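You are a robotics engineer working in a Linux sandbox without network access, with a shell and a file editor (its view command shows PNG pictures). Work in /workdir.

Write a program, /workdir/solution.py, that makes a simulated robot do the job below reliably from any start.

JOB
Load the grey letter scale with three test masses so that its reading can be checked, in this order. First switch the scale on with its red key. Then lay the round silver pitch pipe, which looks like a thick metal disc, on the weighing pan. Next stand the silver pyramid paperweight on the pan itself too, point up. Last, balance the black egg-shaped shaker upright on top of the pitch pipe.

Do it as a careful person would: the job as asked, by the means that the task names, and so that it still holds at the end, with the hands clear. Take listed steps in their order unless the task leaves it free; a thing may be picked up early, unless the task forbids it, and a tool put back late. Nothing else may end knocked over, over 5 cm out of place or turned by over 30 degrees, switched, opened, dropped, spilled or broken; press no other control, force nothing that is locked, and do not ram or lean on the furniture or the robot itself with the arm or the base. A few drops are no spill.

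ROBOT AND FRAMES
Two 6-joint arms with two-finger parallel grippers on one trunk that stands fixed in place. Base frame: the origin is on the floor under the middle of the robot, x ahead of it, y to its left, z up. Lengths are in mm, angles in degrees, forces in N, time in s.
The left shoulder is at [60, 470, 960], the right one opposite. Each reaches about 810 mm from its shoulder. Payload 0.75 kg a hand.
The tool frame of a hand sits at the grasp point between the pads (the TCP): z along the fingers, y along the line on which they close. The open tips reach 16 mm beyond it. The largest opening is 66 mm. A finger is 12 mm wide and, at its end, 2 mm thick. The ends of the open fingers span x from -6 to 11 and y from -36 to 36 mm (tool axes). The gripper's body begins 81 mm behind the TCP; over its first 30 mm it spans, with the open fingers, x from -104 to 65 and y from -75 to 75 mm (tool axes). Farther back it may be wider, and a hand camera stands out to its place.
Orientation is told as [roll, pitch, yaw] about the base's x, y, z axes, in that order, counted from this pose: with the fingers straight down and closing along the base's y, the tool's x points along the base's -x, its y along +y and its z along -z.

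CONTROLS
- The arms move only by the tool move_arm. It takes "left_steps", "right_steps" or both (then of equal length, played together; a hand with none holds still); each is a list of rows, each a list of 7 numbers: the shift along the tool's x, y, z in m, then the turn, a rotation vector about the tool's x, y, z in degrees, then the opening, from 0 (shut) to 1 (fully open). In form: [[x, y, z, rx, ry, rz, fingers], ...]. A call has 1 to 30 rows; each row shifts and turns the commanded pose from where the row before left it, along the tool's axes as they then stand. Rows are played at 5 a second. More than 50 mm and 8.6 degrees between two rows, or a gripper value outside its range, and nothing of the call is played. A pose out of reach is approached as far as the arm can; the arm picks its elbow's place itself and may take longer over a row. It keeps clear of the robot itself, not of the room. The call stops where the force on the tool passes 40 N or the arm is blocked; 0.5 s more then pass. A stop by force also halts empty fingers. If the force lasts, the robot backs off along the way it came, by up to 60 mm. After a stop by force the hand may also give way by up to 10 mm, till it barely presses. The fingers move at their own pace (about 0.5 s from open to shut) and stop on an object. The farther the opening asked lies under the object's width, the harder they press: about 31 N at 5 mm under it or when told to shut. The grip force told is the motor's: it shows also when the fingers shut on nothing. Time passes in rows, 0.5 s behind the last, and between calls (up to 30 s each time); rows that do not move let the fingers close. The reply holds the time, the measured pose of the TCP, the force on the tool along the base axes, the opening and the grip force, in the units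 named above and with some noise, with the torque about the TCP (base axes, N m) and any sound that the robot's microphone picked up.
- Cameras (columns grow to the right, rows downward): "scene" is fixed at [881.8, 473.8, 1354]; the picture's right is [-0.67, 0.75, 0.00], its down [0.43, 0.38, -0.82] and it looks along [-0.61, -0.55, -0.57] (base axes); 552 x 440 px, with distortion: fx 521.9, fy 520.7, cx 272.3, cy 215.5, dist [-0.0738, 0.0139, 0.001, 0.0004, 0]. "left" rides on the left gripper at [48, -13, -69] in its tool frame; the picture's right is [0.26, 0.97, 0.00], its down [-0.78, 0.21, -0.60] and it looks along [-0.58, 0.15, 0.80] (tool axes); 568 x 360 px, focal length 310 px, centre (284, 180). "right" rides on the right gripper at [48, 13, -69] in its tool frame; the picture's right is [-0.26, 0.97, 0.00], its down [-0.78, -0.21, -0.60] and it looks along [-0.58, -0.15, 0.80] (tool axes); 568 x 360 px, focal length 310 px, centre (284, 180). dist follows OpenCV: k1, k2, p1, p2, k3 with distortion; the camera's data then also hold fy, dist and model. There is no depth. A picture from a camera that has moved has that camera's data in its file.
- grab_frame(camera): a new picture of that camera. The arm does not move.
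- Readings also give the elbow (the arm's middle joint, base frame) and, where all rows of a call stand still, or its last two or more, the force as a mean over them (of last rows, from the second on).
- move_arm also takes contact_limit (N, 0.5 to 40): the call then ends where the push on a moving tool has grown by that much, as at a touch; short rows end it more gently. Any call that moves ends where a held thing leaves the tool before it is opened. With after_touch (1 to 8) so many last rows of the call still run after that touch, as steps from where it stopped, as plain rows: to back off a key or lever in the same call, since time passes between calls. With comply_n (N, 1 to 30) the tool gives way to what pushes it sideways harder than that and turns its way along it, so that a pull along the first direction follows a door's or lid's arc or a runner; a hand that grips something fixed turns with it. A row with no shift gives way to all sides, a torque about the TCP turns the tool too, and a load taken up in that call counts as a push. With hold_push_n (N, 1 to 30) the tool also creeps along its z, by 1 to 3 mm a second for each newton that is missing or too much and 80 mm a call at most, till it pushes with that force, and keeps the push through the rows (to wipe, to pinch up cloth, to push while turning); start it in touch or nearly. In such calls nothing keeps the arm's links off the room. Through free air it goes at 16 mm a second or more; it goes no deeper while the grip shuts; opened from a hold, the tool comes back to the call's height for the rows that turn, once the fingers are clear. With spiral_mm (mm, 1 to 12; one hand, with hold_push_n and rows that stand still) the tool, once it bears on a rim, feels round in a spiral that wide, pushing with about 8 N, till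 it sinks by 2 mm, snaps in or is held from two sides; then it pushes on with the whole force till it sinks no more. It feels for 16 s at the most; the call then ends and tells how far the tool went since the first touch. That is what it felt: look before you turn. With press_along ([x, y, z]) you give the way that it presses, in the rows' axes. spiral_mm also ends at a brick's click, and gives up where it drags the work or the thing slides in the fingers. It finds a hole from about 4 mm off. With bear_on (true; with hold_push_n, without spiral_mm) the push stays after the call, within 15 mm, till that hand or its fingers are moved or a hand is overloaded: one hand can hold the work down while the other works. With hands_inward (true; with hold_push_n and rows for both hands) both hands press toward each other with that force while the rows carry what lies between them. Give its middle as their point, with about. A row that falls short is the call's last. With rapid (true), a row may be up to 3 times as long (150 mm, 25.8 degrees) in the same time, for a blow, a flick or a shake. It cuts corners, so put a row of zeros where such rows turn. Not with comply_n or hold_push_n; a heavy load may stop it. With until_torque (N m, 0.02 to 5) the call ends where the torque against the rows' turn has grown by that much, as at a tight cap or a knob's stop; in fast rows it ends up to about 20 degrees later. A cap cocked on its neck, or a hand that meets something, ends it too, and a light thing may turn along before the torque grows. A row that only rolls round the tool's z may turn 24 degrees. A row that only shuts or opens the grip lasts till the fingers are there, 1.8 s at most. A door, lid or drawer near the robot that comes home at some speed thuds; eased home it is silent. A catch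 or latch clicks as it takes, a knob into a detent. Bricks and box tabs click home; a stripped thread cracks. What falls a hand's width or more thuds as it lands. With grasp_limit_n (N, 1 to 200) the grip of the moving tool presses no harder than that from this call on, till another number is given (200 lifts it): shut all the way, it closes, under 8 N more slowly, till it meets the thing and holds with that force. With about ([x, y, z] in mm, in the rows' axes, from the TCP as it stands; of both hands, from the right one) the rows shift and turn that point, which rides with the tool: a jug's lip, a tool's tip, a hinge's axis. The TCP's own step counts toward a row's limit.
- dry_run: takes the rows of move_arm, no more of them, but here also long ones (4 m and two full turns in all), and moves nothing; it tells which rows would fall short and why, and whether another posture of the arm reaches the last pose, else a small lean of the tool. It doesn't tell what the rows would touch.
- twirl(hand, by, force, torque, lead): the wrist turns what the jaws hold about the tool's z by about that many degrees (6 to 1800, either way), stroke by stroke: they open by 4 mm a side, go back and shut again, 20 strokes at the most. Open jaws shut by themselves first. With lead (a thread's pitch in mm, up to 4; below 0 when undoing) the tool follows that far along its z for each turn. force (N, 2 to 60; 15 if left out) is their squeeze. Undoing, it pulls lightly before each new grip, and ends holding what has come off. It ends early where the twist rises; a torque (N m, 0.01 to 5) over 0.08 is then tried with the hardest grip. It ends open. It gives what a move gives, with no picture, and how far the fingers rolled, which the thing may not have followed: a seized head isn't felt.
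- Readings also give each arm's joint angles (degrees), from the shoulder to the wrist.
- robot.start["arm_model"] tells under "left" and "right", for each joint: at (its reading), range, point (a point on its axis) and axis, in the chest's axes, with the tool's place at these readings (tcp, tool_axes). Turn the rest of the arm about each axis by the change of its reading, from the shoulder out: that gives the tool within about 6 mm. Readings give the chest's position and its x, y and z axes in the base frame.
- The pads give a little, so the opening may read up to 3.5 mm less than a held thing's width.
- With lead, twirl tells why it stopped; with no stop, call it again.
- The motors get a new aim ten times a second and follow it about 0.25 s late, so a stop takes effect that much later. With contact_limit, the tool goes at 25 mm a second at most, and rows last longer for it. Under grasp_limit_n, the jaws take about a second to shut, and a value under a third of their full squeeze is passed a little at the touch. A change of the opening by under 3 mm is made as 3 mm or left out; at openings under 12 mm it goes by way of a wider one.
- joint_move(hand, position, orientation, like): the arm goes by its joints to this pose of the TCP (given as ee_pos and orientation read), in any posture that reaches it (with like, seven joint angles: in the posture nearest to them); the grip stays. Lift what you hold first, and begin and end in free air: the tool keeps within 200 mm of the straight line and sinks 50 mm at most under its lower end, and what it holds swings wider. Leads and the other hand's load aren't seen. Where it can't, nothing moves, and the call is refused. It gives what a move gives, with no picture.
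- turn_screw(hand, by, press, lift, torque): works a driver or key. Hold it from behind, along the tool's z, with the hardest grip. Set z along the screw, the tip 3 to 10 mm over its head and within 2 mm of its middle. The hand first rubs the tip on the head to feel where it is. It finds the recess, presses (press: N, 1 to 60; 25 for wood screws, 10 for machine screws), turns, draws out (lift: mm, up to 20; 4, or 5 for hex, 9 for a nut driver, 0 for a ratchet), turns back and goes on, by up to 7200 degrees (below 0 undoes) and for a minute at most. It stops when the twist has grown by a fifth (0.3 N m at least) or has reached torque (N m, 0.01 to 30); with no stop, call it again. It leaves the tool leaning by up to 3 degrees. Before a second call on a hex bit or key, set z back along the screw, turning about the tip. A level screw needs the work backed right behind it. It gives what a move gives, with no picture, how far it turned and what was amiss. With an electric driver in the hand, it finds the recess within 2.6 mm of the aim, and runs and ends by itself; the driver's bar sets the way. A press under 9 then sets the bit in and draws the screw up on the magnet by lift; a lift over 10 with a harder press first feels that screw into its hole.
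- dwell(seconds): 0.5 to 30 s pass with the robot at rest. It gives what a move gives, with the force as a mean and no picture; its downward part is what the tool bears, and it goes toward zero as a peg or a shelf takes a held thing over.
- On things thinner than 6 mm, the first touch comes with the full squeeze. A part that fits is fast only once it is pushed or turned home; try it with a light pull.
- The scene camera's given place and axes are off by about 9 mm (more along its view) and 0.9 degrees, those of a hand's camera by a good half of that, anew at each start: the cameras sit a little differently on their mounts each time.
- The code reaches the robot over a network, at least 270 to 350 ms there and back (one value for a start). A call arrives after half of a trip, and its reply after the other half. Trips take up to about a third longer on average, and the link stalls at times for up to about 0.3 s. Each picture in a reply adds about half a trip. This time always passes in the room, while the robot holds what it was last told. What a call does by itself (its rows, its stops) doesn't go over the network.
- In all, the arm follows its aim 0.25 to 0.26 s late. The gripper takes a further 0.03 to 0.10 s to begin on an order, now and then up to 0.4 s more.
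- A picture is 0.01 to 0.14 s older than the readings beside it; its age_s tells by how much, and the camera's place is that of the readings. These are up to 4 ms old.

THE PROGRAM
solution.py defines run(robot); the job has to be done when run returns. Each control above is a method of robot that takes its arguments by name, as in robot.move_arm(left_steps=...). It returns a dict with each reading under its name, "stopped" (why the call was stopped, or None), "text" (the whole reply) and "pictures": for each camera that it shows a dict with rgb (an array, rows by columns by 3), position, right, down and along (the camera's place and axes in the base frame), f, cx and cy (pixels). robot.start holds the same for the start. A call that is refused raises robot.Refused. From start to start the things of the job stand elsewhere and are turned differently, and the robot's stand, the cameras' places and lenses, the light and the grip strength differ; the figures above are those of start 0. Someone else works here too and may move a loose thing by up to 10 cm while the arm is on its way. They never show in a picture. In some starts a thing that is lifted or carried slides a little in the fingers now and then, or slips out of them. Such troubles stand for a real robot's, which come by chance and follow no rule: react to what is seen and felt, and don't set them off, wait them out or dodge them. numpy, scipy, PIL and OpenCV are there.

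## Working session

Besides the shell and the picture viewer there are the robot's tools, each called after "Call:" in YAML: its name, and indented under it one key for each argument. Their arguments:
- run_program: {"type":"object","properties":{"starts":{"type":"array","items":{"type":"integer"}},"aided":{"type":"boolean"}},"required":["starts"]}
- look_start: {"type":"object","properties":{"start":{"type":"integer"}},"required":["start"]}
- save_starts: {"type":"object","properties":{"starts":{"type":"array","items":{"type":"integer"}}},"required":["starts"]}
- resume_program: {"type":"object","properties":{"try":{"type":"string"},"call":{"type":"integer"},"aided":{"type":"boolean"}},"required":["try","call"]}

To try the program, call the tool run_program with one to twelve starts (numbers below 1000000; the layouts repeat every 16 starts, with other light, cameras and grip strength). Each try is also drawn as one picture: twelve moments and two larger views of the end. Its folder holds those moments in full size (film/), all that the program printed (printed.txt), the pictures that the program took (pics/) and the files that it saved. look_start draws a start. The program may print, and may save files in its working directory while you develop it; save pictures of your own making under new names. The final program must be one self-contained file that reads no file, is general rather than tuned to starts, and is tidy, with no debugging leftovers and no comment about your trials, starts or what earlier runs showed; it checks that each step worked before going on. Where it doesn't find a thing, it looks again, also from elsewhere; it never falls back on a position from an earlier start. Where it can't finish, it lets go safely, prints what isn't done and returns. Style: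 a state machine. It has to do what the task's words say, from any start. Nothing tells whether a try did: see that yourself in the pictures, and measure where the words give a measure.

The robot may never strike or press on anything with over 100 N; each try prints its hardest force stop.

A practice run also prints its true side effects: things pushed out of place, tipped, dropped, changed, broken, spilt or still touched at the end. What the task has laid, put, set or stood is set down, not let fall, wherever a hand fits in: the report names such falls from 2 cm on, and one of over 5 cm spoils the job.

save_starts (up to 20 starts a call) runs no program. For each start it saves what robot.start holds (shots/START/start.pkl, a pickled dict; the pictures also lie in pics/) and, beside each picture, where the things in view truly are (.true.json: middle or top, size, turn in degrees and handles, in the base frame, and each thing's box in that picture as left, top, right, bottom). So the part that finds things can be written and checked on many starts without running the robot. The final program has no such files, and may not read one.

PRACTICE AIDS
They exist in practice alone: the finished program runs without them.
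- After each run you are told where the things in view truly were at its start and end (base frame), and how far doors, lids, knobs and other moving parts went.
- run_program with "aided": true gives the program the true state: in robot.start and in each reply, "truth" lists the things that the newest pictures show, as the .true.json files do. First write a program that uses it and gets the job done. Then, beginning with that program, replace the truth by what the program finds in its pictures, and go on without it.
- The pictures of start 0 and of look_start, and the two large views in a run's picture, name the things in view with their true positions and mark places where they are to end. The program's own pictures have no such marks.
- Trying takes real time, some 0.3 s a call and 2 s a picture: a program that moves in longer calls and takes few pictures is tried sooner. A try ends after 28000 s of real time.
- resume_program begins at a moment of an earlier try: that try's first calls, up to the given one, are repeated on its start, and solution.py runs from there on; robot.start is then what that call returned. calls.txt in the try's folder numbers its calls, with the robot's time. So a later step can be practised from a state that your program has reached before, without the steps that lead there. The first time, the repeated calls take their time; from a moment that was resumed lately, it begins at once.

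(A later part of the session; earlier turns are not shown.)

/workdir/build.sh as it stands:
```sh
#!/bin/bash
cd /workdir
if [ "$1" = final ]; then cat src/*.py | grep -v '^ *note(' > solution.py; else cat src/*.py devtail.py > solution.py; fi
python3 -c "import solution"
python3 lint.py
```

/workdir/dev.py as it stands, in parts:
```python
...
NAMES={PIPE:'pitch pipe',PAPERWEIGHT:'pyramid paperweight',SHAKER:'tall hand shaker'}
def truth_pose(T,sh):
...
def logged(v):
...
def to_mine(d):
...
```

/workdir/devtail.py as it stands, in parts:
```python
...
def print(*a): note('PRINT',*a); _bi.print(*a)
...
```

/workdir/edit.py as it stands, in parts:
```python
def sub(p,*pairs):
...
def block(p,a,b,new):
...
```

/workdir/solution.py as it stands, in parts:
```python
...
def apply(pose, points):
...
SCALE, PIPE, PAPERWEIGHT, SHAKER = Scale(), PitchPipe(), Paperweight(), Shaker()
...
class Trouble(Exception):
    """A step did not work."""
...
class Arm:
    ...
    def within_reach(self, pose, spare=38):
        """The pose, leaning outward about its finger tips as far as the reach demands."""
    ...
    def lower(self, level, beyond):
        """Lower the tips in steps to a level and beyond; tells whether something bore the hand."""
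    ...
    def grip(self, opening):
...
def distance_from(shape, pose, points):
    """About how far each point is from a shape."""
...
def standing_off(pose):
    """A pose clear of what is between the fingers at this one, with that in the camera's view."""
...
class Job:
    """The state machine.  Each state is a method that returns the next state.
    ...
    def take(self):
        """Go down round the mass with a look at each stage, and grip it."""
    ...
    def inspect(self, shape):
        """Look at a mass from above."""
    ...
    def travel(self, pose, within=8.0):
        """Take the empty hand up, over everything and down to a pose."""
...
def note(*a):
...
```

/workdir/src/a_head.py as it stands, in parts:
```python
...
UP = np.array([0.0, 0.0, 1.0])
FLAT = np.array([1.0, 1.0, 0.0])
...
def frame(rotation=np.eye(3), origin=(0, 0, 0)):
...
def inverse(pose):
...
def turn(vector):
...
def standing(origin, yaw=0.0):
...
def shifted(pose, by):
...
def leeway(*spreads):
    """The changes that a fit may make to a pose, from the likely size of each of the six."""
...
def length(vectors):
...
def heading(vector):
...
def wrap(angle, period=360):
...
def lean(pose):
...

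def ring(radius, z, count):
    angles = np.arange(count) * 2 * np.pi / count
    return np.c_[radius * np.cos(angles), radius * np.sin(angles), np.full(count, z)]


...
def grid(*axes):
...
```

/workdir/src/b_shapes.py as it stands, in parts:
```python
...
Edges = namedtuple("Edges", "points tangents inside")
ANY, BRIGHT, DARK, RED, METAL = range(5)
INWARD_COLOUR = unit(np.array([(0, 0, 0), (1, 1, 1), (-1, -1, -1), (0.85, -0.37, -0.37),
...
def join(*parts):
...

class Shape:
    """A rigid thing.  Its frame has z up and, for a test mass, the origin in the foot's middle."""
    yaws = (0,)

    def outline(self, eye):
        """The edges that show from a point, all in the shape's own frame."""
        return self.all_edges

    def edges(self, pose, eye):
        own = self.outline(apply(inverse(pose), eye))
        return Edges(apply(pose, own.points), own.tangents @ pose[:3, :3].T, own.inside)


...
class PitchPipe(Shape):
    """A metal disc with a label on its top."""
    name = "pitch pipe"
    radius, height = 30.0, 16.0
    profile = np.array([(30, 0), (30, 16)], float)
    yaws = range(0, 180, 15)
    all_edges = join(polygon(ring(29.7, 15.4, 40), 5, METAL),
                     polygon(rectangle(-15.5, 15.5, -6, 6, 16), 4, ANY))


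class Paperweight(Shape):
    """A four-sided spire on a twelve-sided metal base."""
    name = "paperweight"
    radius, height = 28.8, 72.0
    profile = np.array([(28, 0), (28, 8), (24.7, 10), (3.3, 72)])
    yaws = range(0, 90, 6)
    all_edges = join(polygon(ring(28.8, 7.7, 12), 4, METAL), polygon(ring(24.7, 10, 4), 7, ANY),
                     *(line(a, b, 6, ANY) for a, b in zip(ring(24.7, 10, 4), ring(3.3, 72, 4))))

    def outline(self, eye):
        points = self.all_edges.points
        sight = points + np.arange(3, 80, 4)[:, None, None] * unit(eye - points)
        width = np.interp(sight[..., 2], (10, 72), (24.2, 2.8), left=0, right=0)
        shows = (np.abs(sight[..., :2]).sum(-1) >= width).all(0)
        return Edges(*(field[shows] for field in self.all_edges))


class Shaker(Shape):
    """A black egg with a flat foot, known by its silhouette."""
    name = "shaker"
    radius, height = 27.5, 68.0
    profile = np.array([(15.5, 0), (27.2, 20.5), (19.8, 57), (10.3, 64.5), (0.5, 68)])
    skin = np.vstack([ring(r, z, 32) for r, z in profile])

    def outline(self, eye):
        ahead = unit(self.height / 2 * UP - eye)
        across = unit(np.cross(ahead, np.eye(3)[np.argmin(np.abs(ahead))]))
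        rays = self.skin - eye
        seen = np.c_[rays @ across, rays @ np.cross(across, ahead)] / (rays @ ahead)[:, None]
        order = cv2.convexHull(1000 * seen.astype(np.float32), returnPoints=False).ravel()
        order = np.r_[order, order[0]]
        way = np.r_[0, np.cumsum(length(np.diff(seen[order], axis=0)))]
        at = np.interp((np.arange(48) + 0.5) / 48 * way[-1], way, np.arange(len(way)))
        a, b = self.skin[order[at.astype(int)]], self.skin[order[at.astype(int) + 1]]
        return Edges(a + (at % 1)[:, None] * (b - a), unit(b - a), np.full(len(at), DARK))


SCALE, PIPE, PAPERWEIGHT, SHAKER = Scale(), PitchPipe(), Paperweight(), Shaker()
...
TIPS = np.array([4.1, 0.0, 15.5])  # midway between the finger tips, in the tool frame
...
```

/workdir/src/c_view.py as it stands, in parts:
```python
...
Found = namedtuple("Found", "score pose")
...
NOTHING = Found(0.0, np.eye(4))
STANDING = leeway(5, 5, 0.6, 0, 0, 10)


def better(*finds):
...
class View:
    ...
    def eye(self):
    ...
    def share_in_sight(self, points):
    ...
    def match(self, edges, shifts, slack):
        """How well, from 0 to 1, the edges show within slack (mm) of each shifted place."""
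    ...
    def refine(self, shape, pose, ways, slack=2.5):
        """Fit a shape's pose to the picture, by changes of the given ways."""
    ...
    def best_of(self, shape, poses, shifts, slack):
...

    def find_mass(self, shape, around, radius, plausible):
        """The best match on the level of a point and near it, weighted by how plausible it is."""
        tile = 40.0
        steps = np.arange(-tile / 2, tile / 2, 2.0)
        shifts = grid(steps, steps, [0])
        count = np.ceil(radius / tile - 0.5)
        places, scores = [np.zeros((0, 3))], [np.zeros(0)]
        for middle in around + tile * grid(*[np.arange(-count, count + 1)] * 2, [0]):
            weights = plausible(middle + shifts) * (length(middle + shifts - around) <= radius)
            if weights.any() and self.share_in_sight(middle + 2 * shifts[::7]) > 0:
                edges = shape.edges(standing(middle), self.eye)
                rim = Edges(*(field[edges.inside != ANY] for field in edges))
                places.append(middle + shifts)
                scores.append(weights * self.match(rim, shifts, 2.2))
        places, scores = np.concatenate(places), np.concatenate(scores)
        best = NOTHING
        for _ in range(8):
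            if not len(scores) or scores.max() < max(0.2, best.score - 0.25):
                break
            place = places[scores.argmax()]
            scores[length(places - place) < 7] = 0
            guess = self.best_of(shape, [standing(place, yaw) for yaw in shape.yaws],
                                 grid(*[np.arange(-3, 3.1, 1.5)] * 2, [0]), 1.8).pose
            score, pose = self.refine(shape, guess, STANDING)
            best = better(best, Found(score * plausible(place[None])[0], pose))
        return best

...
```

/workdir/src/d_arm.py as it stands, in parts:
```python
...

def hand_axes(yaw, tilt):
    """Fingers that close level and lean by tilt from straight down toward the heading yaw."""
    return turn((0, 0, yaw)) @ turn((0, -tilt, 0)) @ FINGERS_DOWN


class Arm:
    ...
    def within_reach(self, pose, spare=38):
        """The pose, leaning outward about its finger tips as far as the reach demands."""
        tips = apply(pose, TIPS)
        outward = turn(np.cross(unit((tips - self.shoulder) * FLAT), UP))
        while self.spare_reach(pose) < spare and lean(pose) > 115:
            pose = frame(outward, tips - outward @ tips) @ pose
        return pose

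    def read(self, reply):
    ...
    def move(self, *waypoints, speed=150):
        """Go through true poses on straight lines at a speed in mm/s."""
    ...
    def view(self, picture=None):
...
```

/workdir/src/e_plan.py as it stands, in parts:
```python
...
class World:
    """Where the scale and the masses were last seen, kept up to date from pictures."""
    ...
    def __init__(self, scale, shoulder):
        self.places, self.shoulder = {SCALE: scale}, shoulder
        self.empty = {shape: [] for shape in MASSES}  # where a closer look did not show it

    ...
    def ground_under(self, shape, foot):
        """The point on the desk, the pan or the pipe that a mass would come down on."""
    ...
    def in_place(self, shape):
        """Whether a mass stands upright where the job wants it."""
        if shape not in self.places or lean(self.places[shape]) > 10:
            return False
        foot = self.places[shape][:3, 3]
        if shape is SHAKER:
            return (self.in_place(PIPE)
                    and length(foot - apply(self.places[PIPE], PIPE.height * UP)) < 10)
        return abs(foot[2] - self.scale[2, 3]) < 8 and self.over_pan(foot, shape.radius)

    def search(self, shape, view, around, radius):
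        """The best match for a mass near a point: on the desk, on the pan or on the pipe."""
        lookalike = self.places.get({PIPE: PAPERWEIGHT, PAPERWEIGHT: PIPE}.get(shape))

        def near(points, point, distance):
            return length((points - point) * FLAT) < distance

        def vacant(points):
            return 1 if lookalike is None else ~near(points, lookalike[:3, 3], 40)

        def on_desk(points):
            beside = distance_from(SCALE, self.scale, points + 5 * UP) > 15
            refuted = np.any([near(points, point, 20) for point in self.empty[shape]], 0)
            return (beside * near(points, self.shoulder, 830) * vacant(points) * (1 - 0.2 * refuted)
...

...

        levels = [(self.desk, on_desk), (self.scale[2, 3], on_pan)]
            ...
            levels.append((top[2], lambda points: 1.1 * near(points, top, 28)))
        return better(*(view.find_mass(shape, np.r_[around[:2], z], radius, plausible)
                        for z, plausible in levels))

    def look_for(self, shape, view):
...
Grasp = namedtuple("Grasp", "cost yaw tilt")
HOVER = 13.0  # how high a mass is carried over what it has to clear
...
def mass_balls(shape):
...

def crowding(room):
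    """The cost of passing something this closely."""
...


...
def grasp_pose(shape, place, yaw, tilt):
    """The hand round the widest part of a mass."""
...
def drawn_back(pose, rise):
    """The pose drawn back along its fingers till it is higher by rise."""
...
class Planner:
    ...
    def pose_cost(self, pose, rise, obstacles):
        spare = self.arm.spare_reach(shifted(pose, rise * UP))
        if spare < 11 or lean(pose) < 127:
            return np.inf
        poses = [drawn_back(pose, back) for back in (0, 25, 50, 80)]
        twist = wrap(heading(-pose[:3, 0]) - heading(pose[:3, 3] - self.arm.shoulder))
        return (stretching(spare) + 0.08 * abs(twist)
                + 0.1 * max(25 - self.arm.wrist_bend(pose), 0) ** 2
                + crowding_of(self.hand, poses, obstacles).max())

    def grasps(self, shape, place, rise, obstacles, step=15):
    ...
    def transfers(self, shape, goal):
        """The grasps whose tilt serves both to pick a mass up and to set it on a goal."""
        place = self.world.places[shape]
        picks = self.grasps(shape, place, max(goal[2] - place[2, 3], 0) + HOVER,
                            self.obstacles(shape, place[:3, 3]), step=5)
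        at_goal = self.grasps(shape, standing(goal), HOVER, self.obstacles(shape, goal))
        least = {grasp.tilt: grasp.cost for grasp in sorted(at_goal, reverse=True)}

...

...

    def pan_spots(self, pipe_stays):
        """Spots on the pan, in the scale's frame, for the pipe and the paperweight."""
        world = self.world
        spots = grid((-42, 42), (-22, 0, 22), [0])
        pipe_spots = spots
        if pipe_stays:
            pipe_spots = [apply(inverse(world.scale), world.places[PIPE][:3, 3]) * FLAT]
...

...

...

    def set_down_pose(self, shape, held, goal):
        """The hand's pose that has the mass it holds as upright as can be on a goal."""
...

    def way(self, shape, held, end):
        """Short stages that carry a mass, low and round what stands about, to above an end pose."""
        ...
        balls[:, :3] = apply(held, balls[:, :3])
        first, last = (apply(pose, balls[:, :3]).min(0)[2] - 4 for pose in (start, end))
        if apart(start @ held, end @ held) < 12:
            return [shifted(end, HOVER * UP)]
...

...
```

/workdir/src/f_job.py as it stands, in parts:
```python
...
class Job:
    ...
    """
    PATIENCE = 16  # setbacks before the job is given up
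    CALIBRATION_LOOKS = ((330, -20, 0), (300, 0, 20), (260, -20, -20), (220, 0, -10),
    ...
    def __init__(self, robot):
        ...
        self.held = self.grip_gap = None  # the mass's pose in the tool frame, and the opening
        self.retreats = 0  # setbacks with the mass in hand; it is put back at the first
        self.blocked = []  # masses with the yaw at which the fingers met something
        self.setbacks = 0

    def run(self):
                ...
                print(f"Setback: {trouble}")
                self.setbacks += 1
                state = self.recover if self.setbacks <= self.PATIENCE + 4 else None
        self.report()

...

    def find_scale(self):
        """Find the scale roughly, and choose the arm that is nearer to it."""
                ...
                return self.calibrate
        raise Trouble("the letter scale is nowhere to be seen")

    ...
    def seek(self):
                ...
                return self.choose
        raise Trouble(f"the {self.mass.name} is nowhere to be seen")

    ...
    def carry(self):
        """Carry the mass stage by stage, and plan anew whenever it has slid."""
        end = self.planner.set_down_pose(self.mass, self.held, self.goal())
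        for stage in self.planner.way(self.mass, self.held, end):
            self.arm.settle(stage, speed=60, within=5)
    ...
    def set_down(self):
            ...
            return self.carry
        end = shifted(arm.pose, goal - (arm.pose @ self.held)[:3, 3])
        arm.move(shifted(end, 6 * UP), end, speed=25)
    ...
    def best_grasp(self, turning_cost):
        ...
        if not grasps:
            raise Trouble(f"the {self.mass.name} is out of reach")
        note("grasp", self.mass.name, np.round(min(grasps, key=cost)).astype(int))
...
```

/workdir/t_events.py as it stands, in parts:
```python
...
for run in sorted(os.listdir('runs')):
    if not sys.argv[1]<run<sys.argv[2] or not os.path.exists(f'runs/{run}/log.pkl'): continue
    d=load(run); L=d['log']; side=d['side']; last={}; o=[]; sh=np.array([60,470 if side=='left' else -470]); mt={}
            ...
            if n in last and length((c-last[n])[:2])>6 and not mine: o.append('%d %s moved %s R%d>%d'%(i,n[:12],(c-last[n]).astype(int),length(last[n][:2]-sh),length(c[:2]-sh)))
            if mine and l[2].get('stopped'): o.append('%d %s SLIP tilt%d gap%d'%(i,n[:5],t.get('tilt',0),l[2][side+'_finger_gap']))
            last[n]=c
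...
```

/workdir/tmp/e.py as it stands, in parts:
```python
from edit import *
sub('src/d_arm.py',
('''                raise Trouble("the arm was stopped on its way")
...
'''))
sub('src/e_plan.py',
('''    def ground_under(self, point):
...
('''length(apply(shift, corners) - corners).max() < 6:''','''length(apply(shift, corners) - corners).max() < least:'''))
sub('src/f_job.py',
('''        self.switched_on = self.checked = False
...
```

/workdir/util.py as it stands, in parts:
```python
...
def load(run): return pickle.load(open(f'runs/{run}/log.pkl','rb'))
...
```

```bash
cd /workdir && cat > hack2.py <<'E'

_ji=Job.__init__
def _jinit(s,robot):
    _ji(s,robot); s.case={604:'blind',711:'blind',761:'off',681:'drop',882:'far',786:'drop',783:'off'}.get(round(robot.start['pictures']['scene']['position'][0])); s.once=0; note('CASE',s.case)
Job.__init__=_jinit
_sv=Job.scene_view
def _scene(s):
    v=_sv(s)
    if s.case=='blind': v.image[:]=90
    return v
Job.scene_view=_scene
_sd=Job.set_down; _goal=Job.goal; _hs=Job.has_slid; _lg=Job.let_go
def goal(s):
    g=_goal(s)
    if s.case=='off' and s.mass is SHAKER and not s.once: return g+(0,13,0)
    if s.case=='far' and s.mass is PAPERWEIGHT and not s.once: return apply(s.world.scale,(-185,72,-33))
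    return g
Job.goal=goal
def let_go(s):
    if (s.case,s.mass) in (('off',SHAKER),('far',PAPERWEIGHT)): s.once=1
    _lg(s)
Job.let_go=let_go
def has_slid(s):
    if s.case=='drop' and s.mass is SHAKER and not s.once and distance_from(SCALE,s.world.scale,np.r_[apply(s.arm.pose,s.held[:3,3])[:2],s.world.desk+10][None])[0]<25:
        s.once=1; s.arm.grip(1.0); s.arm.grip(0.0); t=_TRUTH['tall hand shaker']; note('DROPPED',t['centre'],t['tilt']); raise Trouble('injected')
    return _hs(s)
Job.has_slid=has_slid
E
./build.sh; cat hack2.py >> solution.py; python3 -c "import solution"
```

```text
name trouble 1106
unused set()
long [] lines 1504
```

Call:
run_program:
  starts: [2,3,9,8,0,12]
  aided: true

```text
start 2: the program ran to its end; ended at 243 s after 147 calls; force stops 0; side effects: none; picture: runs/019_start2/film.png
truly, at the start (base frame, mm): letter scale power key middle [400.0, 130.0, 822.0], slid to -0.0 (shut 0.0, open 3.0); pitch pipe middle [350.0, 20.0, 806.0], turned 36.0 degrees; letter scale weighing pan top [496.0, 97.0, 831.0], turned -129.0 degrees; pyramid paperweight middle [584.0, 194.0, 834.0], turned -48.0 degrees; tall hand shaker middle [395.0, 268.0, 832.0], turned 170.0 degrees; letter scale tare key middle [382.0, 108.0, 822.0], slid to -0.0 (shut 0.0, open 3.0); letter scale pan middle [496.0, 97.0, 829.0], slid to -0.0 (shut -1.0, open 6.0); letter scale middle [476.0, 113.0, 809.0], turned -129.0 degrees; internet router pairing key middle [638.0, -32.0, 832.0], slid to -0.0 (shut 0.0, open 3.0); letter scale cord middle [625.0, -142.0, 815.0]; internet router power switch middle [664.0, -53.0, 835.0], turned to 24.0 degrees (shut 0.0, open 24.0); internet router right aerial middle [712.0, -111.0, 880.0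], turned to 0.0 degrees (shut 0.0, open 80.0); certificate middle [617.0, 334.0, 799.0], its own corners [[583.0, 458.0, 798.0], [489.0, 344.0, 799.0], [651.0, 210.0, 799.0], [745.0, 324.0, 799.0]], 100% lying open; internet router middle [716.0, -5.0, 814.0], turned -129.0 degrees; paper shredder start key middle [235.0, -271.0, 680.0], slid to -0.0 (shut 0.0, open 3.0); letter scale plug middle [715.0, -236.0, 928.0], turned -129.0 degrees
truly, at the end (base frame, mm): letter scale power key middle [400.0, 130.0, 822.0], slid to -0.0 (shut 0.0, open 3.0); pitch pipe middle [453.0, 77.0, 838.0], turned 46.0 degrees; letter scale weighing pan top [496.0, 97.0, 830.0], turned -129.0 degrees; pyramid paperweight middle [536.0, 115.0, 866.0], turned -28.0 degrees; tall hand shaker middle [454.0, 76.0, 880.0], turned 161.0 degrees; letter scale tare key middle [382.0, 108.0, 822.0], slid to -0.0 (shut 0.0, open 3.0); work room light switch middle [597.0, -398.0, 1159.0], turned to 24.0 degrees (shut 0.0, open 24.0); paper shredder power switch middle [191.0, -325.0, 683.0], turned to -0.0 degrees (shut 0.0, open 24.0); letter scale middle [476.0, 113.0, 809.0], turned -129.0 degrees; paper shredder start key middle [235.0, -271.0, 680.0], slid to -0.0 (shut 0.0, open 3.0); letter scale pan middle [496.0, 97.0, 828.0], slid to 0.8 (shut -1.0, open 6.0)
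truly, parts that move: letter scale power key slides from 0 (shut) to 3 (open) mm: -0 at the start, -0 to 2.2 on the way, -0 at the end; letter scale tare key slides from 0 (shut) to 3 (open) mm: -0 at the start, -0 to -0 on the way, -0 at the end; letter scale pan slides from -1 (shut) to 6 (open) mm: -0 at the start, -0 to 2.2 on the way, 0.8 at the end; internet router pairing key slides from 0 (shut) to 3 (open) mm: -0 at the start, -0 to -0 on the way, -0 at the end; internet router power switch turns from 0 (shut) to 24 (open) degrees: 24 at the start, 24 to 24 on the way, 24 at the end; internet router right aerial turns from 0 (shut) to 80 (open) degrees: 0 at the start, 0 to 0 on the way, 0 at the end; paper shredder start key slides from 0 (shut) to 3 (open) mm: -0 at the start, -0 to -0 on the way, -0 at the end; paper shredder feed lid turns from 0 (shut) to 95 (open) degrees: -0 at the start, -0 to -0 on the way, -0 at the end
Setback: the paperweight is not where it was
The scale is on and loaded.

start 3: the program ran to its end; ended at 286 s after 176 calls; force stops 0; side effects: none; picture: runs/019_start3/film.png
truly, at the start (base frame, mm): letter scale power key middle [398.0, -363.0, 824.0], slid to -0.0 (shut 0.0, open 3.0); pitch pipe middle [291.0, -332.0, 808.0], turned -2.0 degrees; letter scale weighing pan top [430.0, -459.0, 833.0], turned 178.0 degrees; pyramid paperweight middle [577.0, -567.0, 836.0], turned 87.0 degrees; tall hand shaker middle [691.0, -276.0, 834.0], turned -2.0 degrees; letter scale tare key middle [370.0, -362.0, 824.0], slid to -0.0 (shut 0.0, open 3.0); letter scale pan middle [430.0, -459.0, 831.0], slid to -0.0 (shut -1.0, open 6.0); letter scale middle [431.0, -434.0, 811.0], turned 178.0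 degrees; internet router pairing key middle [415.0, -650.0, 834.0], slid to -0.0 (shut 0.0, open 3.0); internet router power switch middle [414.0, -684.0, 837.0], turned to 24.0 degrees (shut 0.0, open 24.0); letter scale cord middle [319.0, -706.0, 816.0]; internet router right aerial middle [396.0, -757.0, 882.0], turned to 0.0 degrees (shut 0.0, open 80.0); internet router middle [483.0, -695.0, 816.0], turned 178.0 degrees; letter scale plug middle [299.0, -835.0, 930.0], turned 178.0 degrees
truly, at the end (base frame, mm): letter scale power key middle [398.0, -363.0, 824.0], slid to -0.0 (shut 0.0, open 3.0); pitch pipe middle [390.0, -435.0, 840.0], turned -23.0 degrees; letter scale weighing pan top [430.0, -459.0, 832.0], turned 178.0 degrees; pyramid paperweight middle [471.0, -481.0, 868.0], turned 97.0 degrees; tall hand shaker middle [395.0, -437.0, 882.0], turned 8.0 degrees; letter scale tare key middle [370.0, -362.0, 824.0], slid to -0.0 (shut 0.0, open 3.0); letter scale pan middle [430.0, -459.0, 830.0], slid to 0.8 (shut -1.0, open 6.0); letter scale middle [431.0, -434.0, 811.0], turned 178.0 degrees; internet router pairing key middle [415.0, -650.0, 834.0], slid to -0.0 (shut 0.0, open 3.0); internet router power switch middle [414.0, -684.0, 837.0], turned to 24.0 degrees (shut 0.0, open 24.0); letter scale cord middle [318.0, -706.0, 816.0]; internet router right aerial middle [396.0, -757.0, 882.0], turned to 0.0 degrees (shut 0.0, open 80.0); letter scale plug middle [299.0, -835.0, 930.0], turned 178.0 degrees; internet router middle [483.0, -695.0, 816.0], turned 178.0 degrees
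truly, parts that move: letter scale power key slides from 0 (shut) to 3 (open) mm: -0 at the start, -0 to 3 on the way, -0 at the end; letter scale tare key slides from 0 (shut) to 3 (open) mm: -0 at the start, -0 to -0 on the way, -0 at the end; letter scale pan slides from -1 (shut) to 6 (open) mm: -0 at the start, -0 to 3.6 on the way, 0.8 at the end; internet router pairing key slides from 0 (shut) to 3 (open) mm: -0 at the start, -0 to -0 on the way, -0 at the end; internet router power switch turns from 0 (shut) to 24 (open) degrees: 24 at the start, 24 to 24 on the way, 24 at the end; internet router right aerial turns from 0 (shut) to 80 (open) degrees: 0 at the start, 0 to 0 on the way, 0 at the end; internet router left aerial turns from 0 (shut) to 80 (open) degrees: 0 at the start, 0 to 0 on the way, 0 at the end; counter right top drawer slides from 0 (shut) to 360 (open) mm: 0 at the start, 0 to 0 on the way, 0 at the end
The scale is on and loaded.

start 9: the program ran to its end; ended at 259 s after 165 calls; force stops 0; side effects: none; picture: runs/019_start9/film.png
truly, at the start (base frame, mm): letter scale power key middle [392.0, 140.0, 824.0], slid to -0.0 (shut 0.0, open 3.0); pitch pipe middle [326.0, 46.0, 808.0], turned 58.0 degrees; letter scale weighing pan top [487.0, 105.0, 833.0], turned -130.0 degrees; pyramid paperweight middle [522.0, 252.0, 836.0], turned 26.0 degrees; tall hand shaker middle [439.0, 323.0, 834.0], turned -88.0 degrees; letter scale tare key middle [374.0, 118.0, 824.0], slid to -0.0 (shut 0.0, open 3.0); letter scale pan middle [487.0, 105.0, 831.0], slid to -0.0 (shut -1.0, open 6.0); certificate middle [612.0, 340.0, 801.0], its own corners [[581.0, 464.0, 800.0], [484.0, 352.0, 801.0], [644.0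, 215.0, 801.0], [740.0, 328.0, 801.0]], 100% lying open; letter scale middle [468.0, 121.0, 811.0], turned -130.0 degrees; internet router pairing key middle [627.0, -26.0, 834.0], slid to -0.0 (shut 0.0, open 3.0); outgoing letter middle [697.0, 503.0, 803.0], turned 142.0 degrees; letter scale cord middle [612.0, -136.0, 817.0]; internet router power switch middle [653.0, -47.0, 837.0], turned to 24.0 degrees (shut 0.0, open 24.0); paper shredder start key middle [220.0, -258.0, 682.0], slid to -0.0 (shut 0.0, open 3.0)
truly, at the end (base frame, mm): letter scale power key middle [392.0, 140.0, 824.0], slid to -0.0 (shut 0.0, open 3.0); pitch pipe middle [444.0, 86.0, 840.0], turned 89.0 degrees; letter scale weighing pan top [487.0, 106.0, 832.0], turned -130.0 degrees; pyramid paperweight middle [496.0, 152.0, 868.0], turned -15.0 degrees; tall hand shaker middle [444.0, 86.0, 882.0], turned -148.0 degrees; letter scale tare key middle [374.0, 119.0, 824.0], slid to -0.0 (shut 0.0, open 3.0); letter scale middle [468.0, 122.0, 811.0], turned -130.0 degrees; letter scale pan middle [487.0, 106.0, 830.0], slid to 0.8 (shut -1.0, open 6.0); paper shredder power switch middle [175.0, -311.0, 685.0], turned to -0.0 degrees (shut 0.0, open 24.0); paper shredder start key middle [220.0, -258.0, 682.0], slid to -0.0 (shut 0.0, open 3.0)
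truly, parts that move: letter scale power key slides from 0 (shut) to 3 (open) mm: -0 at the start, -0 to 2.2 on the way, -0 at the end; letter scale tare key slides from 0 (shut) to 3 (open) mm: -0 at the start, -0 to -0 on the way, -0 at the end; letter scale pan slides from -1 (shut) to 6 (open) mm: -0 at the start, -0 to 3.5 on the way, 0.8 at the end; internet router pairing key slides from 0 (shut) to 3 (open) mm: -0 at the start, -0 to -0 on the way, -0 at the end; internet router power switch turns from 0 (shut) to 24 (open) degrees: 24 at the start, 24 to 24 on the way, 24 at the end; paper shredder start key slides from 0 (shut) to 3 (open) mm: -0 at the start, -0 to -0 on the way, -0 at the end; paper shredder power switch turns from 0 (shut) to 24 (open) degrees: -0 at the start, -0 to -0 on the way, -0 at the end; internet router right aerial turns from 0 (shut) to 80 (open) degrees: 0 at the start, 0 to 0 on the way, 0 at the end
Setback: the shaker does not stand in its place
The scale is on and loaded.

start 8: the program ran to its end; ended at 1000 s after 506 calls; force stops 0; side effects: shaker tipped; picture: runs/019_start8/film.png
truly, at the start (base frame, mm): letter scale power key middle [409.0, 112.0, 820.0], slid to -0.0 (shut 0.0, open 3.0); pitch pipe middle [396.0, -24.0, 804.0], turned 122.0 degrees; letter scale weighing pan top [502.0, 73.0, 829.0], turned -133.0 degrees; pyramid paperweight middle [623.0, 159.0, 832.0], turned -115.0 degrees; tall hand shaker middle [551.0, 209.0, 830.0], turned 69.0 degrees; letter scale tare key middle [390.0, 92.0, 820.0], slid to -0.0 (shut 0.0, open 3.0); letter scale pan middle [502.0, 73.0, 827.0], slid to -0.0 (shut -1.0, open 6.0); letter scale middle [484.0, 90.0, 807.0], turned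 -133.0 degrees; internet router pairing key middle [636.0, -65.0, 830.0], slid to -0.0 (shut 0.0, open 3.0); letter scale cord middle [615.0, -174.0, 813.0]; internet router power switch middle [661.0, -87.0, 833.0], turned to 24.0 degrees (shut 0.0, open 24.0); paper shredder start key middle [218.0, -277.0, 678.0], slid to -0.0 (shut 0.0, open 3.0); certificate middle [638.0, 301.0, 797.0], its own corners [[613.0, 427.0, 797.0], [511.0, 319.0, 797.0], [664.0, 175.0, 797.0], [766.0, 283.0, 797.0]], 100% lying open; internet router right aerial middle [705.0, -149.0, 878.0], turned to 0.0 degrees (shut 0.0, open 80.0); paper shredder feed lid middle [372.0, -338.0, 683.0], turned to -0.0 degrees (shut 0.0, open 95.0); letter scale plug middle [699.0, -273.0, 926.0], turned -133.0 degrees
truly, at the end (base frame, mm): letter scale power key middle [409.0, 112.0, 820.0], slid to -0.0 (shut 0.0, open 3.0); pitch pipe middle [459.0, 58.0, 837.0], turned 173.0 degrees; letter scale weighing pan top [502.0, 73.0, 829.0], turned -133.0 degrees; pyramid paperweight middle [529.0, 103.0, 865.0], turned -105.0 degrees; tall hand shaker middle [578.0, 371.0, 821.0], turned 125.0 degrees; letter scale tare key middle [390.0, 92.0, 820.0], slid to -0.0 (shut 0.0, open 3.0); paper shredder start key middle [218.0, -277.0, 678.0], slid to -0.0 (shut 0.0, open 3.0); paper shredder power switch middle [170.0, -328.0, 681.0], turned to -0.0 degrees (shut 0.0, open 24.0); paper shredder plug middle [468.0, -523.0, 856.0], turned -133.0 degrees
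truly, parts that move: letter scale power key slides from 0 (shut) to 3 (open) mm: -0 at the start, -0 to 2.6 on the way, -0 at the end; letter scale tare key slides from 0 (shut) to 3 (open) mm: -0 at the start, -0 to -0 on the way, -0 at the end; letter scale pan slides from -1 (shut) to 6 (open) mm: -0 at the start, -0 to 1.7 on the way, 0.7 at the end; internet router pairing key slides from 0 (shut) to 3 (open) mm: -0 at the start, -0 to -0 on the way, -0 at the end; internet router power switch turns from 0 (shut) to 24 (open) degrees: 24 at the start, 24 to 24 on the way, 24 at the end; paper shredder start key slides from 0 (shut) to 3 (open) mm: -0 at the start, -0 to -0 on the way, -0 at the end; internet router right aerial turns from 0 (shut) to 80 (open) degrees: 0 at the start, 0 to 0 on the way, 0 at the end; paper shredder feed lid turns from 0 (shut) to 95 (open) degrees: -0 at the start, -0 to -0 on the way, -0 at the end
Setback: the shaker is not where it was
Setback: injected
Setback: the shaker is not to be seen where it was
Setback: the shaker is nowhere to be seen
Setback: the shaker is nowhere to be seen
Setback: the shaker is nowhere to be seen
Setback: the shaker is nowhere to be seen
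Setback: the shaker is nowhere to be seen
Setback: the shaker is nowhere to be seen
Setback: the shaker is nowhere to be seen
Setback: the shaker is nowhere to be seen
Setback: the shaker is nowhere to be seen
Setback: the shaker is nowhere to be seen
Setback: the shaker is nowhere to be seen
Setback: the shaker is nowhere to be seen
Setback: the shaker is nowhere to be seen
Not done: the shaker is not on the pitch pipe; the last look has not confirmed the load

start 0: the program ran to its end; ended at 189 s after 115 calls; force stops 0; side effects: none; picture: runs/019_start0/film.png
truly, at the start (base frame, mm): letter scale power key middle [452.0, 77.0, 828.0], slid to -0.0 (shut 0.0, open 3.0); pitch pipe middle [378.0, -20.0, 812.0], turned 40.0 degrees; letter scale weighing pan top [542.0, 30.0, 837.0], turned -138.0 degrees; pyramid paperweight middle [653.0, 121.0, 840.0], turned -161.0 degrees; tall hand shaker middle [509.0, 249.0, 838.0], turned -66.0 degrees; letter scale tare key middle [431.0, 59.0, 828.0], slid to -0.0 (shut 0.0, open 3.0); letter scale pan middle [542.0, 30.0, 835.0], slid to -0.0 (shut -1.0, open 6.0); letter scale middle [525.0, 49.0, 815.0], turned -138.0 degrees; internet router pairing key middle [663.0, -119.0, 838.0], slid to -0.0 (shut 0.0, open 3.0); letter scale cord middle [632.0, -226.0, 820.0]; internet router power switch middle [685.0, -144.0, 841.0], turned to 24.0 degrees (shut 0.0, open 24.0); paper shredder start key middle [227.0, -293.0, 686.0], slid to -0.0 (shut 0.0, open 3.0); internet router right aerial middle [724.0, -209.0, 886.0], turned to 0.0 degrees (shut 0.0, open 80.0)
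truly, at the end (base frame, mm): letter scale power key middle [452.0, 77.0, 828.0], slid to -0.0 (shut 0.0, open 3.0); pitch pipe middle [497.0, 18.0, 845.0], turned 33.0 degrees; letter scale weighing pan top [542.0, 30.0, 837.0], turned -138.0 degrees; pyramid paperweight middle [653.0, 121.0, 840.0], turned -161.0 degrees; tall hand shaker middle [509.0, 249.0, 838.0], turned -66.0 degrees; paper shredder start key middle [227.0, -293.0, 686.0], slid to -0.0 (shut 0.0, open 3.0); paper shredder power switch middle [175.0, -340.0, 689.0], turned to -0.0 degrees (shut 0.0, open 24.0); letter scale tare key middle [431.0, 59.0, 828.0], slid to -0.0 (shut 0.0, open 3.0)
truly, parts that move: letter scale power key slides from 0 (shut) to 3 (open) mm: -0 at the start, -0 to 2.5 on the way, -0 at the end; letter scale tare key slides from 0 (shut) to 3 (open) mm: -0 at the start, -0 to -0 on the way, -0 at the end; letter scale pan slides from -1 (shut) to 6 (open) mm: -0 at the start, -0 to 0.7 on the way, 0.2 at the end; internet router pairing key slides from 0 (shut) to 3 (open) mm: -0 at the start, -0 to -0 on the way, -0 at the end; internet router power switch turns from 0 (shut) to 24 (open) degrees: 24 at the start, 24 to 24 on the way, 24 at the end; paper shredder start key slides from 0 (shut) to 3 (open) mm: -0 at the start, -0 to -0 on the way, -0 at the end; internet router right aerial turns from 0 (shut) to 80 (open) degrees: 0 at the start, 0 to 0 on the way, 0 at the end; paper shredder power switch turns from 0 (shut) to 24 (open) degrees: -0 at the start, -0 to -0 on the way, -0 at the end
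Setback: the pitch pipe is not where it was
Setback: the paperweight is out of reach
Setback: the paperweight is out of reach
Setback: the paperweight is out of reach
Setback: the paperweight is out of reach
Setback: the paperweight is out of reach
Setback: the paperweight is out of reach
Setback: the paperweight is out of reach
Setback: the paperweight is out of reach
Setback: the paperweight is out of reach
Setback: the paperweight is out of reach
Setback: the paperweight is out of reach
Setback: the paperweight is out of reach
Setback: the paperweight is out of reach
Setback: the paperweight is out of reach
Setback: the paperweight is out of reach
Not done: the paperweight is not on the pan; the shaker is not on the pitch pipe; the last look has not confirmed the load

start 12: the program ran to its end; ended at 1111 s after 532 calls; force stops 0; side effects: shaker tipped; shaker on the floor; shaker was dropped, not set down; picture: runs/019_start12/film.png
truly, at the start (base frame, mm): letter scale power key middle [390.0, -244.0, 831.0], slid to -0.0 (shut 0.0, open 3.0); pitch pipe middle [290.0, -212.0, 815.0], turned 1.0 degrees; letter scale weighing pan top [414.0, -342.0, 840.0], turned 174.0 degrees; pyramid paperweight middle [546.0, -440.0, 843.0], turned -157.0 degrees; tall hand shaker middle [558.0, -172.0, 841.0], turned -173.0 degrees; letter scale tare key middle [362.0, -241.0, 831.0], slid to -0.0 (shut 0.0, open 3.0); letter scale pan middle [414.0, -342.0, 838.0], slid to -0.0 (shut -1.0, open 6.0); letter scale middle [417.0, -317.0, 818.0], turned 174.0 degrees; internet router pairing key middle [383.0, -532.0, 841.0], slid to -0.0 (shut 0.0, open 3.0); internet router power switch middle [379.0, -565.0, 844.0], turned to 24.0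 degrees (shut 0.0, open 24.0); letter scale cord middle [283.0, -580.0, 823.0]; internet router right aerial middle [356.0, -637.0, 889.0], turned to 0.0 degrees (shut 0.0, open 80.0); letter scale plug middle [253.0, -706.0, 937.0], turned 174.0 degrees; internet router middle [448.0, -582.0, 823.0], turned 174.0 degrees
truly, at the end (base frame, mm): letter scale power key middle [390.0, -243.0, 831.0], slid to -0.0 (shut 0.0, open 3.0); pitch pipe middle [373.0, -315.0, 847.0], turned 12.0 degrees; letter scale weighing pan top [414.0, -342.0, 839.0], turned 174.0 degrees; pyramid paperweight middle [452.0, -368.0, 875.0], turned -157.0 degrees; tall hand shaker middle [246.0, 429.0, 31.0], turned 84.0 degrees; letter scale tare key middle [362.0, -240.0, 831.0], slid to -0.0 (shut 0.0, open 3.0); letter scale pan middle [414.0, -342.0, 837.0], slid to 0.7 (shut -1.0, open 6.0); letter scale middle [417.0, -317.0, 818.0], turned 174.0 degrees; internet router pairing key middle [383.0, -532.0, 841.0], slid to -0.0 (shut 0.0, open 3.0); letter scale cord middle [283.0, -579.0, 823.0]; internet router power switch middle [379.0, -565.0, 844.0], turned to 24.0 degrees (shut 0.0, open 24.0)
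truly, parts that move: letter scale power key slides from 0 (shut) to 3 (open) mm: -0 at the start, -0 to 2 on the way, -0 at the end; letter scale tare key slides from 0 (shut) to 3 (open) mm: -0 at the start, -0 to -0 on the way, -0 at the end; letter scale pan slides from -1 (shut) to 6 (open) mm: -0 at the start, -0 to 2.7 on the way, 0.7 at the end; internet router pairing key slides from 0 (shut) to 3 (open) mm: -0 at the start, -0 to -0 on the way, -0 at the end; internet router power switch turns from 0 (shut) to 24 (open) degrees: 24 at the start, 24 to 24 on the way, 24 at the end; internet router right aerial turns from 0 (shut) to 80 (open) degrees: 0 at the start, 0 to 0 on the way, 0 at the end; internet router left aerial turns from 0 (shut) to 80 (open) degrees: 0 at the start, 0 to 0 on the way, 0 at the end; counter right top drawer slides from 0 (shut) to 360 (open) mm: 0 at the start, 0 to 0 on the way, 0 at the end
Setback: injected
Setback: the shaker is not to be seen where it was
Setback: the shaker is nowhere to be seen
Setback: the shaker is nowhere to be seen
Setback: the shaker is nowhere to be seen
Setback: the shaker is nowhere to be seen
Setback: the shaker is nowhere to be seen
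Setback: the shaker is nowhere to be seen
Setback: the shaker is nowhere to be seen
Setback: the shaker is nowhere to be seen
Setback: the shaker is nowhere to be seen
Setback: the shaker is nowhere to be seen
Setback: the shaker is nowhere to be seen
Setback: the shaker is nowhere to be seen
Setback: the shaker is nowhere to be seen
Setback: the shaker is nowhere to be seen
Not done: the shaker is not on the pitch pipe; the last look has not confirmed the load
```

```bash
cd /workdir && cp -r src tmp/src_v1 && cat > tmp/e2.py <<'E'
from edit import *
sub('src/b_shapes.py',
('''ANY, BRIGHT, DARK''','''# Poses of a mass over a point of the ground: some to scan with, the scan's step, and all of them.
Stances = namedtuple("Stances", "rough step fine")
ANY, BRIGHT, DARK'''),
('''class Shape:''','''def upright(yaws):
    return Stances([np.eye(4)], 2.0, [standing((0, 0, 0), yaw) for yaw in yaws])


def on_its_side(skin, leans, yaws):
    poses = [frame(turn(yaw * UP) @ turn((0, angle, 0))) for angle, yaw in grid(leans, yaws)]
    return [shifted(pose, -apply(pose, 30 * UP) * FLAT - apply(pose, skin).min(0) * UP)
            for pose in poses]


class Shape:'''),
('''    yaws = (0,)
''',''),
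('''    yaws = range(0, 180, 15)''','''    stances = upright(range(0, 180, 15))'''),
('''    yaws = range(0, 90, 6)''','''    stances = upright(range(0, 90, 6))'''),
('''    skin = np.vstack([ring(r, z, 32) for r, z in profile])
''','''    skin = np.vstack([ring(r, z, 32) for r, z in profile])
    stances = upright([0])
    fallen = Stances(on_its_side(skin, (67, 102), range(0, 360, 45)), 5.0,
                     on_its_side(skin, (42, 67, 102), range(0, 360, 12)))
'''))
block('src/c_view.py','    def find_mass(','    def find_scale(','''    def find_mass(self, shape, stances, around, radius, plausible):
        """The best match on the level of a point and near it, weighted by how plausible it is."""
        tile, step = 40.0, stances.step
        shifts = grid(*[np.arange(-tile / 2, tile / 2, step)] * 2, [0])
        count = np.ceil(radius / tile - 0.5)
        places, scores = [np.zeros((0, 3))], [np.zeros(0)]
        for middle in around + tile * grid(*[np.arange(-count, count + 1)] * 2, [0]):
            weights = plausible(middle + shifts) * (length(middle + shifts - around) <= radius)
            if weights.any() and self.share_in_sight(middle + 2 * shifts[::7]) > 0:
                for stance in stances.rough:
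                    edges = shape.edges(shifted(stance, middle), self.eye)
                    rim = Edges(*(field[edges.inside != ANY] for field in edges))
                    places.append(middle + shifts)
                    scores.append(weights * self.match(rim, shifts, 1.1 * step))
        places, scores = np.concatenate(places), np.concatenate(scores)
        best = NOTHING
        for _ in range(8):
            if not len(scores) or scores.max() < max(0.2, best.score - 0.25):
                break
            place = places[scores.argmax()]
            scores[length(places - place) < 7] = 0
            guess = self.best_of(shape, [shifted(stance, place) for stance in stances.fine],
                                 0.75 * step * grid(*[range(-2, 3)] * 2, [0]), 1.8).pose
            score, pose = self.refine(shape, guess, LYING if has_fallen(guess) else STANDING)
            best = better(best, Found(score * plausible(place[None])[0], pose))
        return best

''')
sub('src/c_view.py',('''STANDING = leeway(5, 5, 0.6, 0, 0, 10)
''','''STANDING, LYING = leeway(5, 5, 0.6, 0, 0, 10), leeway(5, 5, 2, 3, 3, 10)
'''))
sub('src/a_head.py',('''def ring(''','''def has_fallen(pose):
    return lean(pose) > 20


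def ring('''))
sub('src/e_plan.py',
('''or lean(self.places[shape]) > 10:''','''or has_fallen(self.places[shape]):'''),
('''        return better(*(view.find_mass(shape, np.r_[around[:2], z], radius, plausible)
                        for z, plausible in levels))
''','''
        def scan(stances, within):
            return better(*(view.find_mass(shape, stances, np.r_[around[:2], z], within, plausible)
                            for z, plausible in levels))

        found = scan(shape.stances, radius)
        if shape is SHAKER and self.shaker_handled and found.score < 0.8:
            score, pose = scan(shape.fallen, radius + 30)
            note("fallen", found.score, score, lean(pose))
            found = better(found, Found(0.85 * score, pose))
        return found
'''),
('''        self.empty = {''','''        self.shaker_handled = False  # from then on it may have fallen over
        self.empty = {'''),
('''        if spare < 11 or lean(pose) < 127:
            return np.inf
        poses = [drawn_back(pose, back) for back in (0, 25, 50, 80)]
        twist = wrap(heading(-pose[:3, 0]) - heading(pose[:3, 3] - self.arm.shoulder))
''','''        twist = wrap(heading(-pose[:3, 0]) - heading(pose[:3, 3] - self.arm.shoulder))
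        if spare < 11 or abs(twist) > 125 or lean(pose) < (127 if pose[2, 0] < 0 else 134):
            return np.inf
        poses = [drawn_back(pose, back) for back in (0, 25, 50, 80)]
'''),
('''        place = self.world.places[shape]
        picks = ''','''        place = self.world.places[shape]
        if has_fallen(place):
            return self.rightings(shape, goal)
        picks = '''),
('''    def pan_spots(''','''    def rightings(self, shape, goal):
        """The grasps across a fallen mass from which the hand can tilt it up onto a goal."""
        place, grasps = self.world.places[shape], []
        for yaw, tilt in grid(heading(place[:3, 2]) + np.array([0, 180]), range(-45, 52, 8)):
            pose = grasp_pose(shape, place, yaw, tilt)
            cost = self.pose_cost(pose, SCALE.height + HOVER, self.obstacles(shape, goal))
            if cost < np.inf:
                cost += self.landing(shape, inverse(pose) @ place, goal, yaw)[0]
            grasps.append(Grasp(cost + 0.3 * abs(tilt), yaw, tilt))
        return [grasp for grasp in grasps if grasp.cost < np.inf]

    def pan_spots('''),
('''def crowding(room):''','''def sole(shape, place):
    """The point under the foot of a mass that is level with its lowest part."""
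    return np.r_[place[:2, 3], apply(place, mass_balls(shape)[:, :3])[:, 2].min() - 4]


def crowding(room):'''),
('''        first, last = (apply(pose, balls[:, :3]).min(0)[2] - 4 for pose in (start, end))
''','''        first, last = (sole(shape, pose @ held)[2] for pose in (start, end))
'''))
block('src/e_plan.py','    def set_down_pose(','    def way(','''    def landing(self, shape, held, goal, yaw_now):
        """The cost and the hand's pose that have a held mass as upright as can be on a goal."""
        own, obstacles = inverse(held), self.obstacles(shape, goal)
        level = standing((0, 0, 0), 90 - heading(own[:3, 1])) @ own
        slants = [0, 2, 4, 7, 10, 14, 18, -4, -10, -18]
        options = []
        for slant in slants + [25, -25, 55, -55] * int(has_fallen(self.world.places[shape])):
            place = frame(turn((0, -slant, 0)))
            place = shifted(place, -sole(shape, place))
            for yaw in yaw_now + np.arange(-180, 180, 10):
                if abs(wrap(yaw - heading(goal - self.arm.shoulder))) <= 105:
                    pose = standing(goal, yaw) @ place @ level
                    options.append((self.pose_cost(pose, HOVER, obstacles) + 4 * abs(slant)
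                                    + 0.03 * abs(wrap(yaw - yaw_now)), pose))
        return min(options, key=lambda option: option[0])

''')
sub('src/d_arm.py',('''def hand_axes(''','''class DeadEnd(Trouble):
    """A step did not work, and trying it again is unlikely to help."""


def hand_axes('''))
sub('src/f_job.py',
('''    PATIENCE = 16  #''','''    PATIENCE = 24  #'''),
('''                self.setbacks += 1
                state = self.recover if self.setbacks <= self.PATIENCE + 4 else None
''','''                self.setbacks += 6 if isinstance(trouble, DeadEnd) else 1
                state = self.recover if self.setbacks <= self.PATIENCE + 10 else None
'''),
('''Trouble("the letter scale is nowhere''','''DeadEnd("the letter scale is nowhere'''),
('''Trouble(f"the {self.mass.name} is nowhere''','''DeadEnd(f"the {self.mass.name} is nowhere'''),
('''Trouble(f"the {self.mass.name} is out of reach''','''DeadEnd(f"the {self.mass.name} is out of reach'''),
('''        self.retreats = 0
        return self.carry
''','''        self.retreats = int(has_fallen(world.places[shape]))
        return self.carry
'''),
('''        tips = apply(pose, TIPS)
        arm.move(drawn_back(pose, 6)''','''        tips = apply(pose, TIPS)
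        world.shaker_handled |= shape is SHAKER
        arm.move(drawn_back(pose, 6)'''),
('''        end = self.planner.set_down_pose(self.mass, self.held, self.goal())
''','''        cost, end = self.planner.landing(self.mass, self.held, self.goal(), self.arm.yaw)
        if cost == np.inf:
            raise Trouble(f"the place for the {self.mass.name} is out of reach")
'''),
('''goal - (arm.pose @ self.held)[:3, 3])''','''goal - sole(shape, arm.pose @ self.held))'''),
('''        world = self.world
        if self.held is not None and self.retreats:
            return world.places[self.mass][:3, 3]
''','''        world, place = self.world, self.world.places[self.mass]
        if has_fallen(place) or self.held is not None and self.retreats:
            return world.ground_under(self.mass, apply(place, 20 * UP))
'''))
E
python3 - < tmp/e2.py; ./build.sh; cat > tmp/k.py <<'E'
exec(open('dev.py').read())
N=[]
def note(*a): N.append(a)
for run,sl in (('017_start18',slice(-5,None)),('017_start15',slice(-5,None)),('019_start8',slice(-17,None))):
    d=load(run); M=to_mine(d); o=[]
    for v in d['views'][sl]:
        w=logged(v); c=apply(M,v['truth'][NAMES[SHAKER]]['centre'])
        if w.share_in_sight(c+ring(25,0,8))<.7: continue
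        W=World(d['scale'],np.array([60,470 if d['side']=='left' else -470,960])); W.shaker_handled=True; N.clear(); t0=time.time()
        f=W.search(SHAKER,w,d['scale'][:3,3],450)
        o.append('%s %.2f(up %.2f) lean%d/%d h%d err%d %ds'%('S' if w.distortion.any() else 'H',f.score,N[0][1] if N else f.score,lean(f.pose),v['truth'][NAMES[SHAKER]]['tilt'],heading(f.pose[:3,2]),length(apply(f.pose,34*UP)-c),time.time()-t0))
    print(run,' | '.join(o))
E
OMP_NUM_THREADS=1 python3 - < tmp/k.py
```

```text
name trouble 1156
name trouble 1155
unused set()
long [] lines 1556
017_start18 H 0.81(up 0.52) lean46/42 h-30 err0 2s | H 0.75(up 0.41) lean42/42 h-32 err2 2s | H 0.76(up 0.52) lean47/42 h-32 err1 2s | H 0.74(up 0.38) lean45/42 h-30 err2 2s | S 0.82(up 0.47) lean93/42 h-90 err12 5s
017_start15 H 0.83(up 0.59) lean68/67 h47 err4 2s | H 0.75(up 0.58) lean63/67 h47 err4 2s | H 0.81(up 0.42) lean69/67 h47 err3 1s | H 0.65(up 0.42) lean64/67 h46 err3 1s | S 0.74(up 0.42) lean69/67 h50 err2 6s
019_start8 H 0.82(up 0.56) lean97/102 h-23 err4 1s | H 0.83(up 0.56) lean99/102 h-23 err3 2s | H 0.82(up 0.57) lean96/102 h-23 err4 1s | H 0.83(up 0.56) lean99/102 h-23 err4 2s
```

```bash
cd /workdir && cat > t_fall.py <<'E'
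exec(open('dev.py').read())
import os
N=[]
def note(*a): N.append(a)
n=0
for run in sorted(os.listdir('runs'))[int(sys.argv[1])::2]:
    if not ('013'<run<'016' or run[:3]=='018') or not os.path.exists(f'runs/{run}/log.pkl'): continue
    d=load(run); M=to_mine(d); o=[]
    for v in d['views']:
        if v['mass']!='shaker' or v['by'][1] in ('has_slid','set_down') or 'shaker' not in v['places']: continue
        if v['by'][1]=='take' and d['log'][v['call']-2][2].get(d['side']+'_finger_gap',66)<60: continue
        w=logged(v); t=M@truth_pose(v['truth'],SHAKER)
        if w.share_in_sight(SHAKER.edges(t,w.eye).points)<.7: continue
        W=World(d['scale'],np.array([60,470 if d['side']=='left' else -470,960])); W.shaker_handled=True; N.clear(); W.places[PIPE]=v['places']['pitch pipe']
        f=W.search(SHAKER,w,t[:3,3],15); n+=1
        if N and N[0][2]>N[0][1]+.05: o.append('%d%s %s %.2f/%.2f%s'%(v['call'],'S' if w.distortion.any() else 'H',v['by'][1],N[0][1],N[0][2],'!!' if has_fallen(f.pose) else ''))
    if o: print(run,' | '.join(o))
print(n)
E
(OMP_NUM_THREADS=1 python3 t_fall.py 0 > tmp/mc1.txt &  OMP_NUM_THREADS=1 python3 t_fall.py 1 > tmp/mc2.txt; wait); cat tmp/mc1.txt tmp/mc2.txt
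```

```text
67
018_start31 99H inspect 0.76/0.83
94
```

```bash
cd /workdir && cat > hack3.py <<'E'

def _lay(self,t0,t1,dyaw,eyaw):
    arm,world=self.arm,self.world
    if not hasattr(self,'home'): self.home=apply(world.scale,(-150,-150,-33) if arm.side=='left' else (-190,-40,-33))
    out=heading(world.places[SHAKER][:3,3]-arm.shoulder); yaw=out+dyaw
    self.grasp=Grasp(0,yaw,t0)
    self.travel(arm.within_reach(standing_off(self.grasp_pose())))
    self.take()
    c=world.places[SHAKER][:3,3]+20.5*UP
    R=hand_axes(out+eyaw,t1)@hand_axes(yaw,t0).T
    end=frame(R,self.home-R@c)@arm.pose
    end=shifted(end,(world.desk-apply(end@self.held,SHAKER.skin)[:,2].min())*UP)
    arm.move(shifted(arm.pose,25*UP),shifted(end,20*UP),shifted(end,2*UP),speed=60)
    arm.lower(apply(end,TIPS)[2],5)
    try: self.let_go()
    finally: t=_TRUTH['tall hand shaker']; note('LAID',t1-t0,eyaw,t['tilt'],t['centre'])
_CASES={'left':[(-20,47,0,70),(-44,51,0,50),(20,-44,0,0),(45,-44,70,0)],'right':[(-20,47,-90,-30),(-44,51,-90,-60),(30,-35,-60,-90)]}
def _choose(self):
    world=self.world; self.mass=SHAKER
    t=_TRUTH['tall hand shaker']; note('TRUE',t['tilt'],t['centre'],'believed',SHAKER in world.places and (round(lean(world.places[SHAKER])),round(wrap(heading(world.places[SHAKER][:3,2])-heading(world.places[SHAKER][:3,3]-self.arm.shoulder)))))
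    if SHAKER not in world.places: return self.seek
    if has_fallen(world.places[SHAKER]): return self.approach
    if not _CASES[self.arm.side]: return self.finish
    self.setbacks=12; self.inspect(SHAKER); _lay(self,*_CASES[self.arm.side].pop(0))
    return self.choose
Job.choose=_choose
E
./build.sh; cat hack3.py >> solution.py; python3 -c "import solution"
```

```text
name trouble 1156
name trouble 1155
unused set()
long [] lines 1556
```

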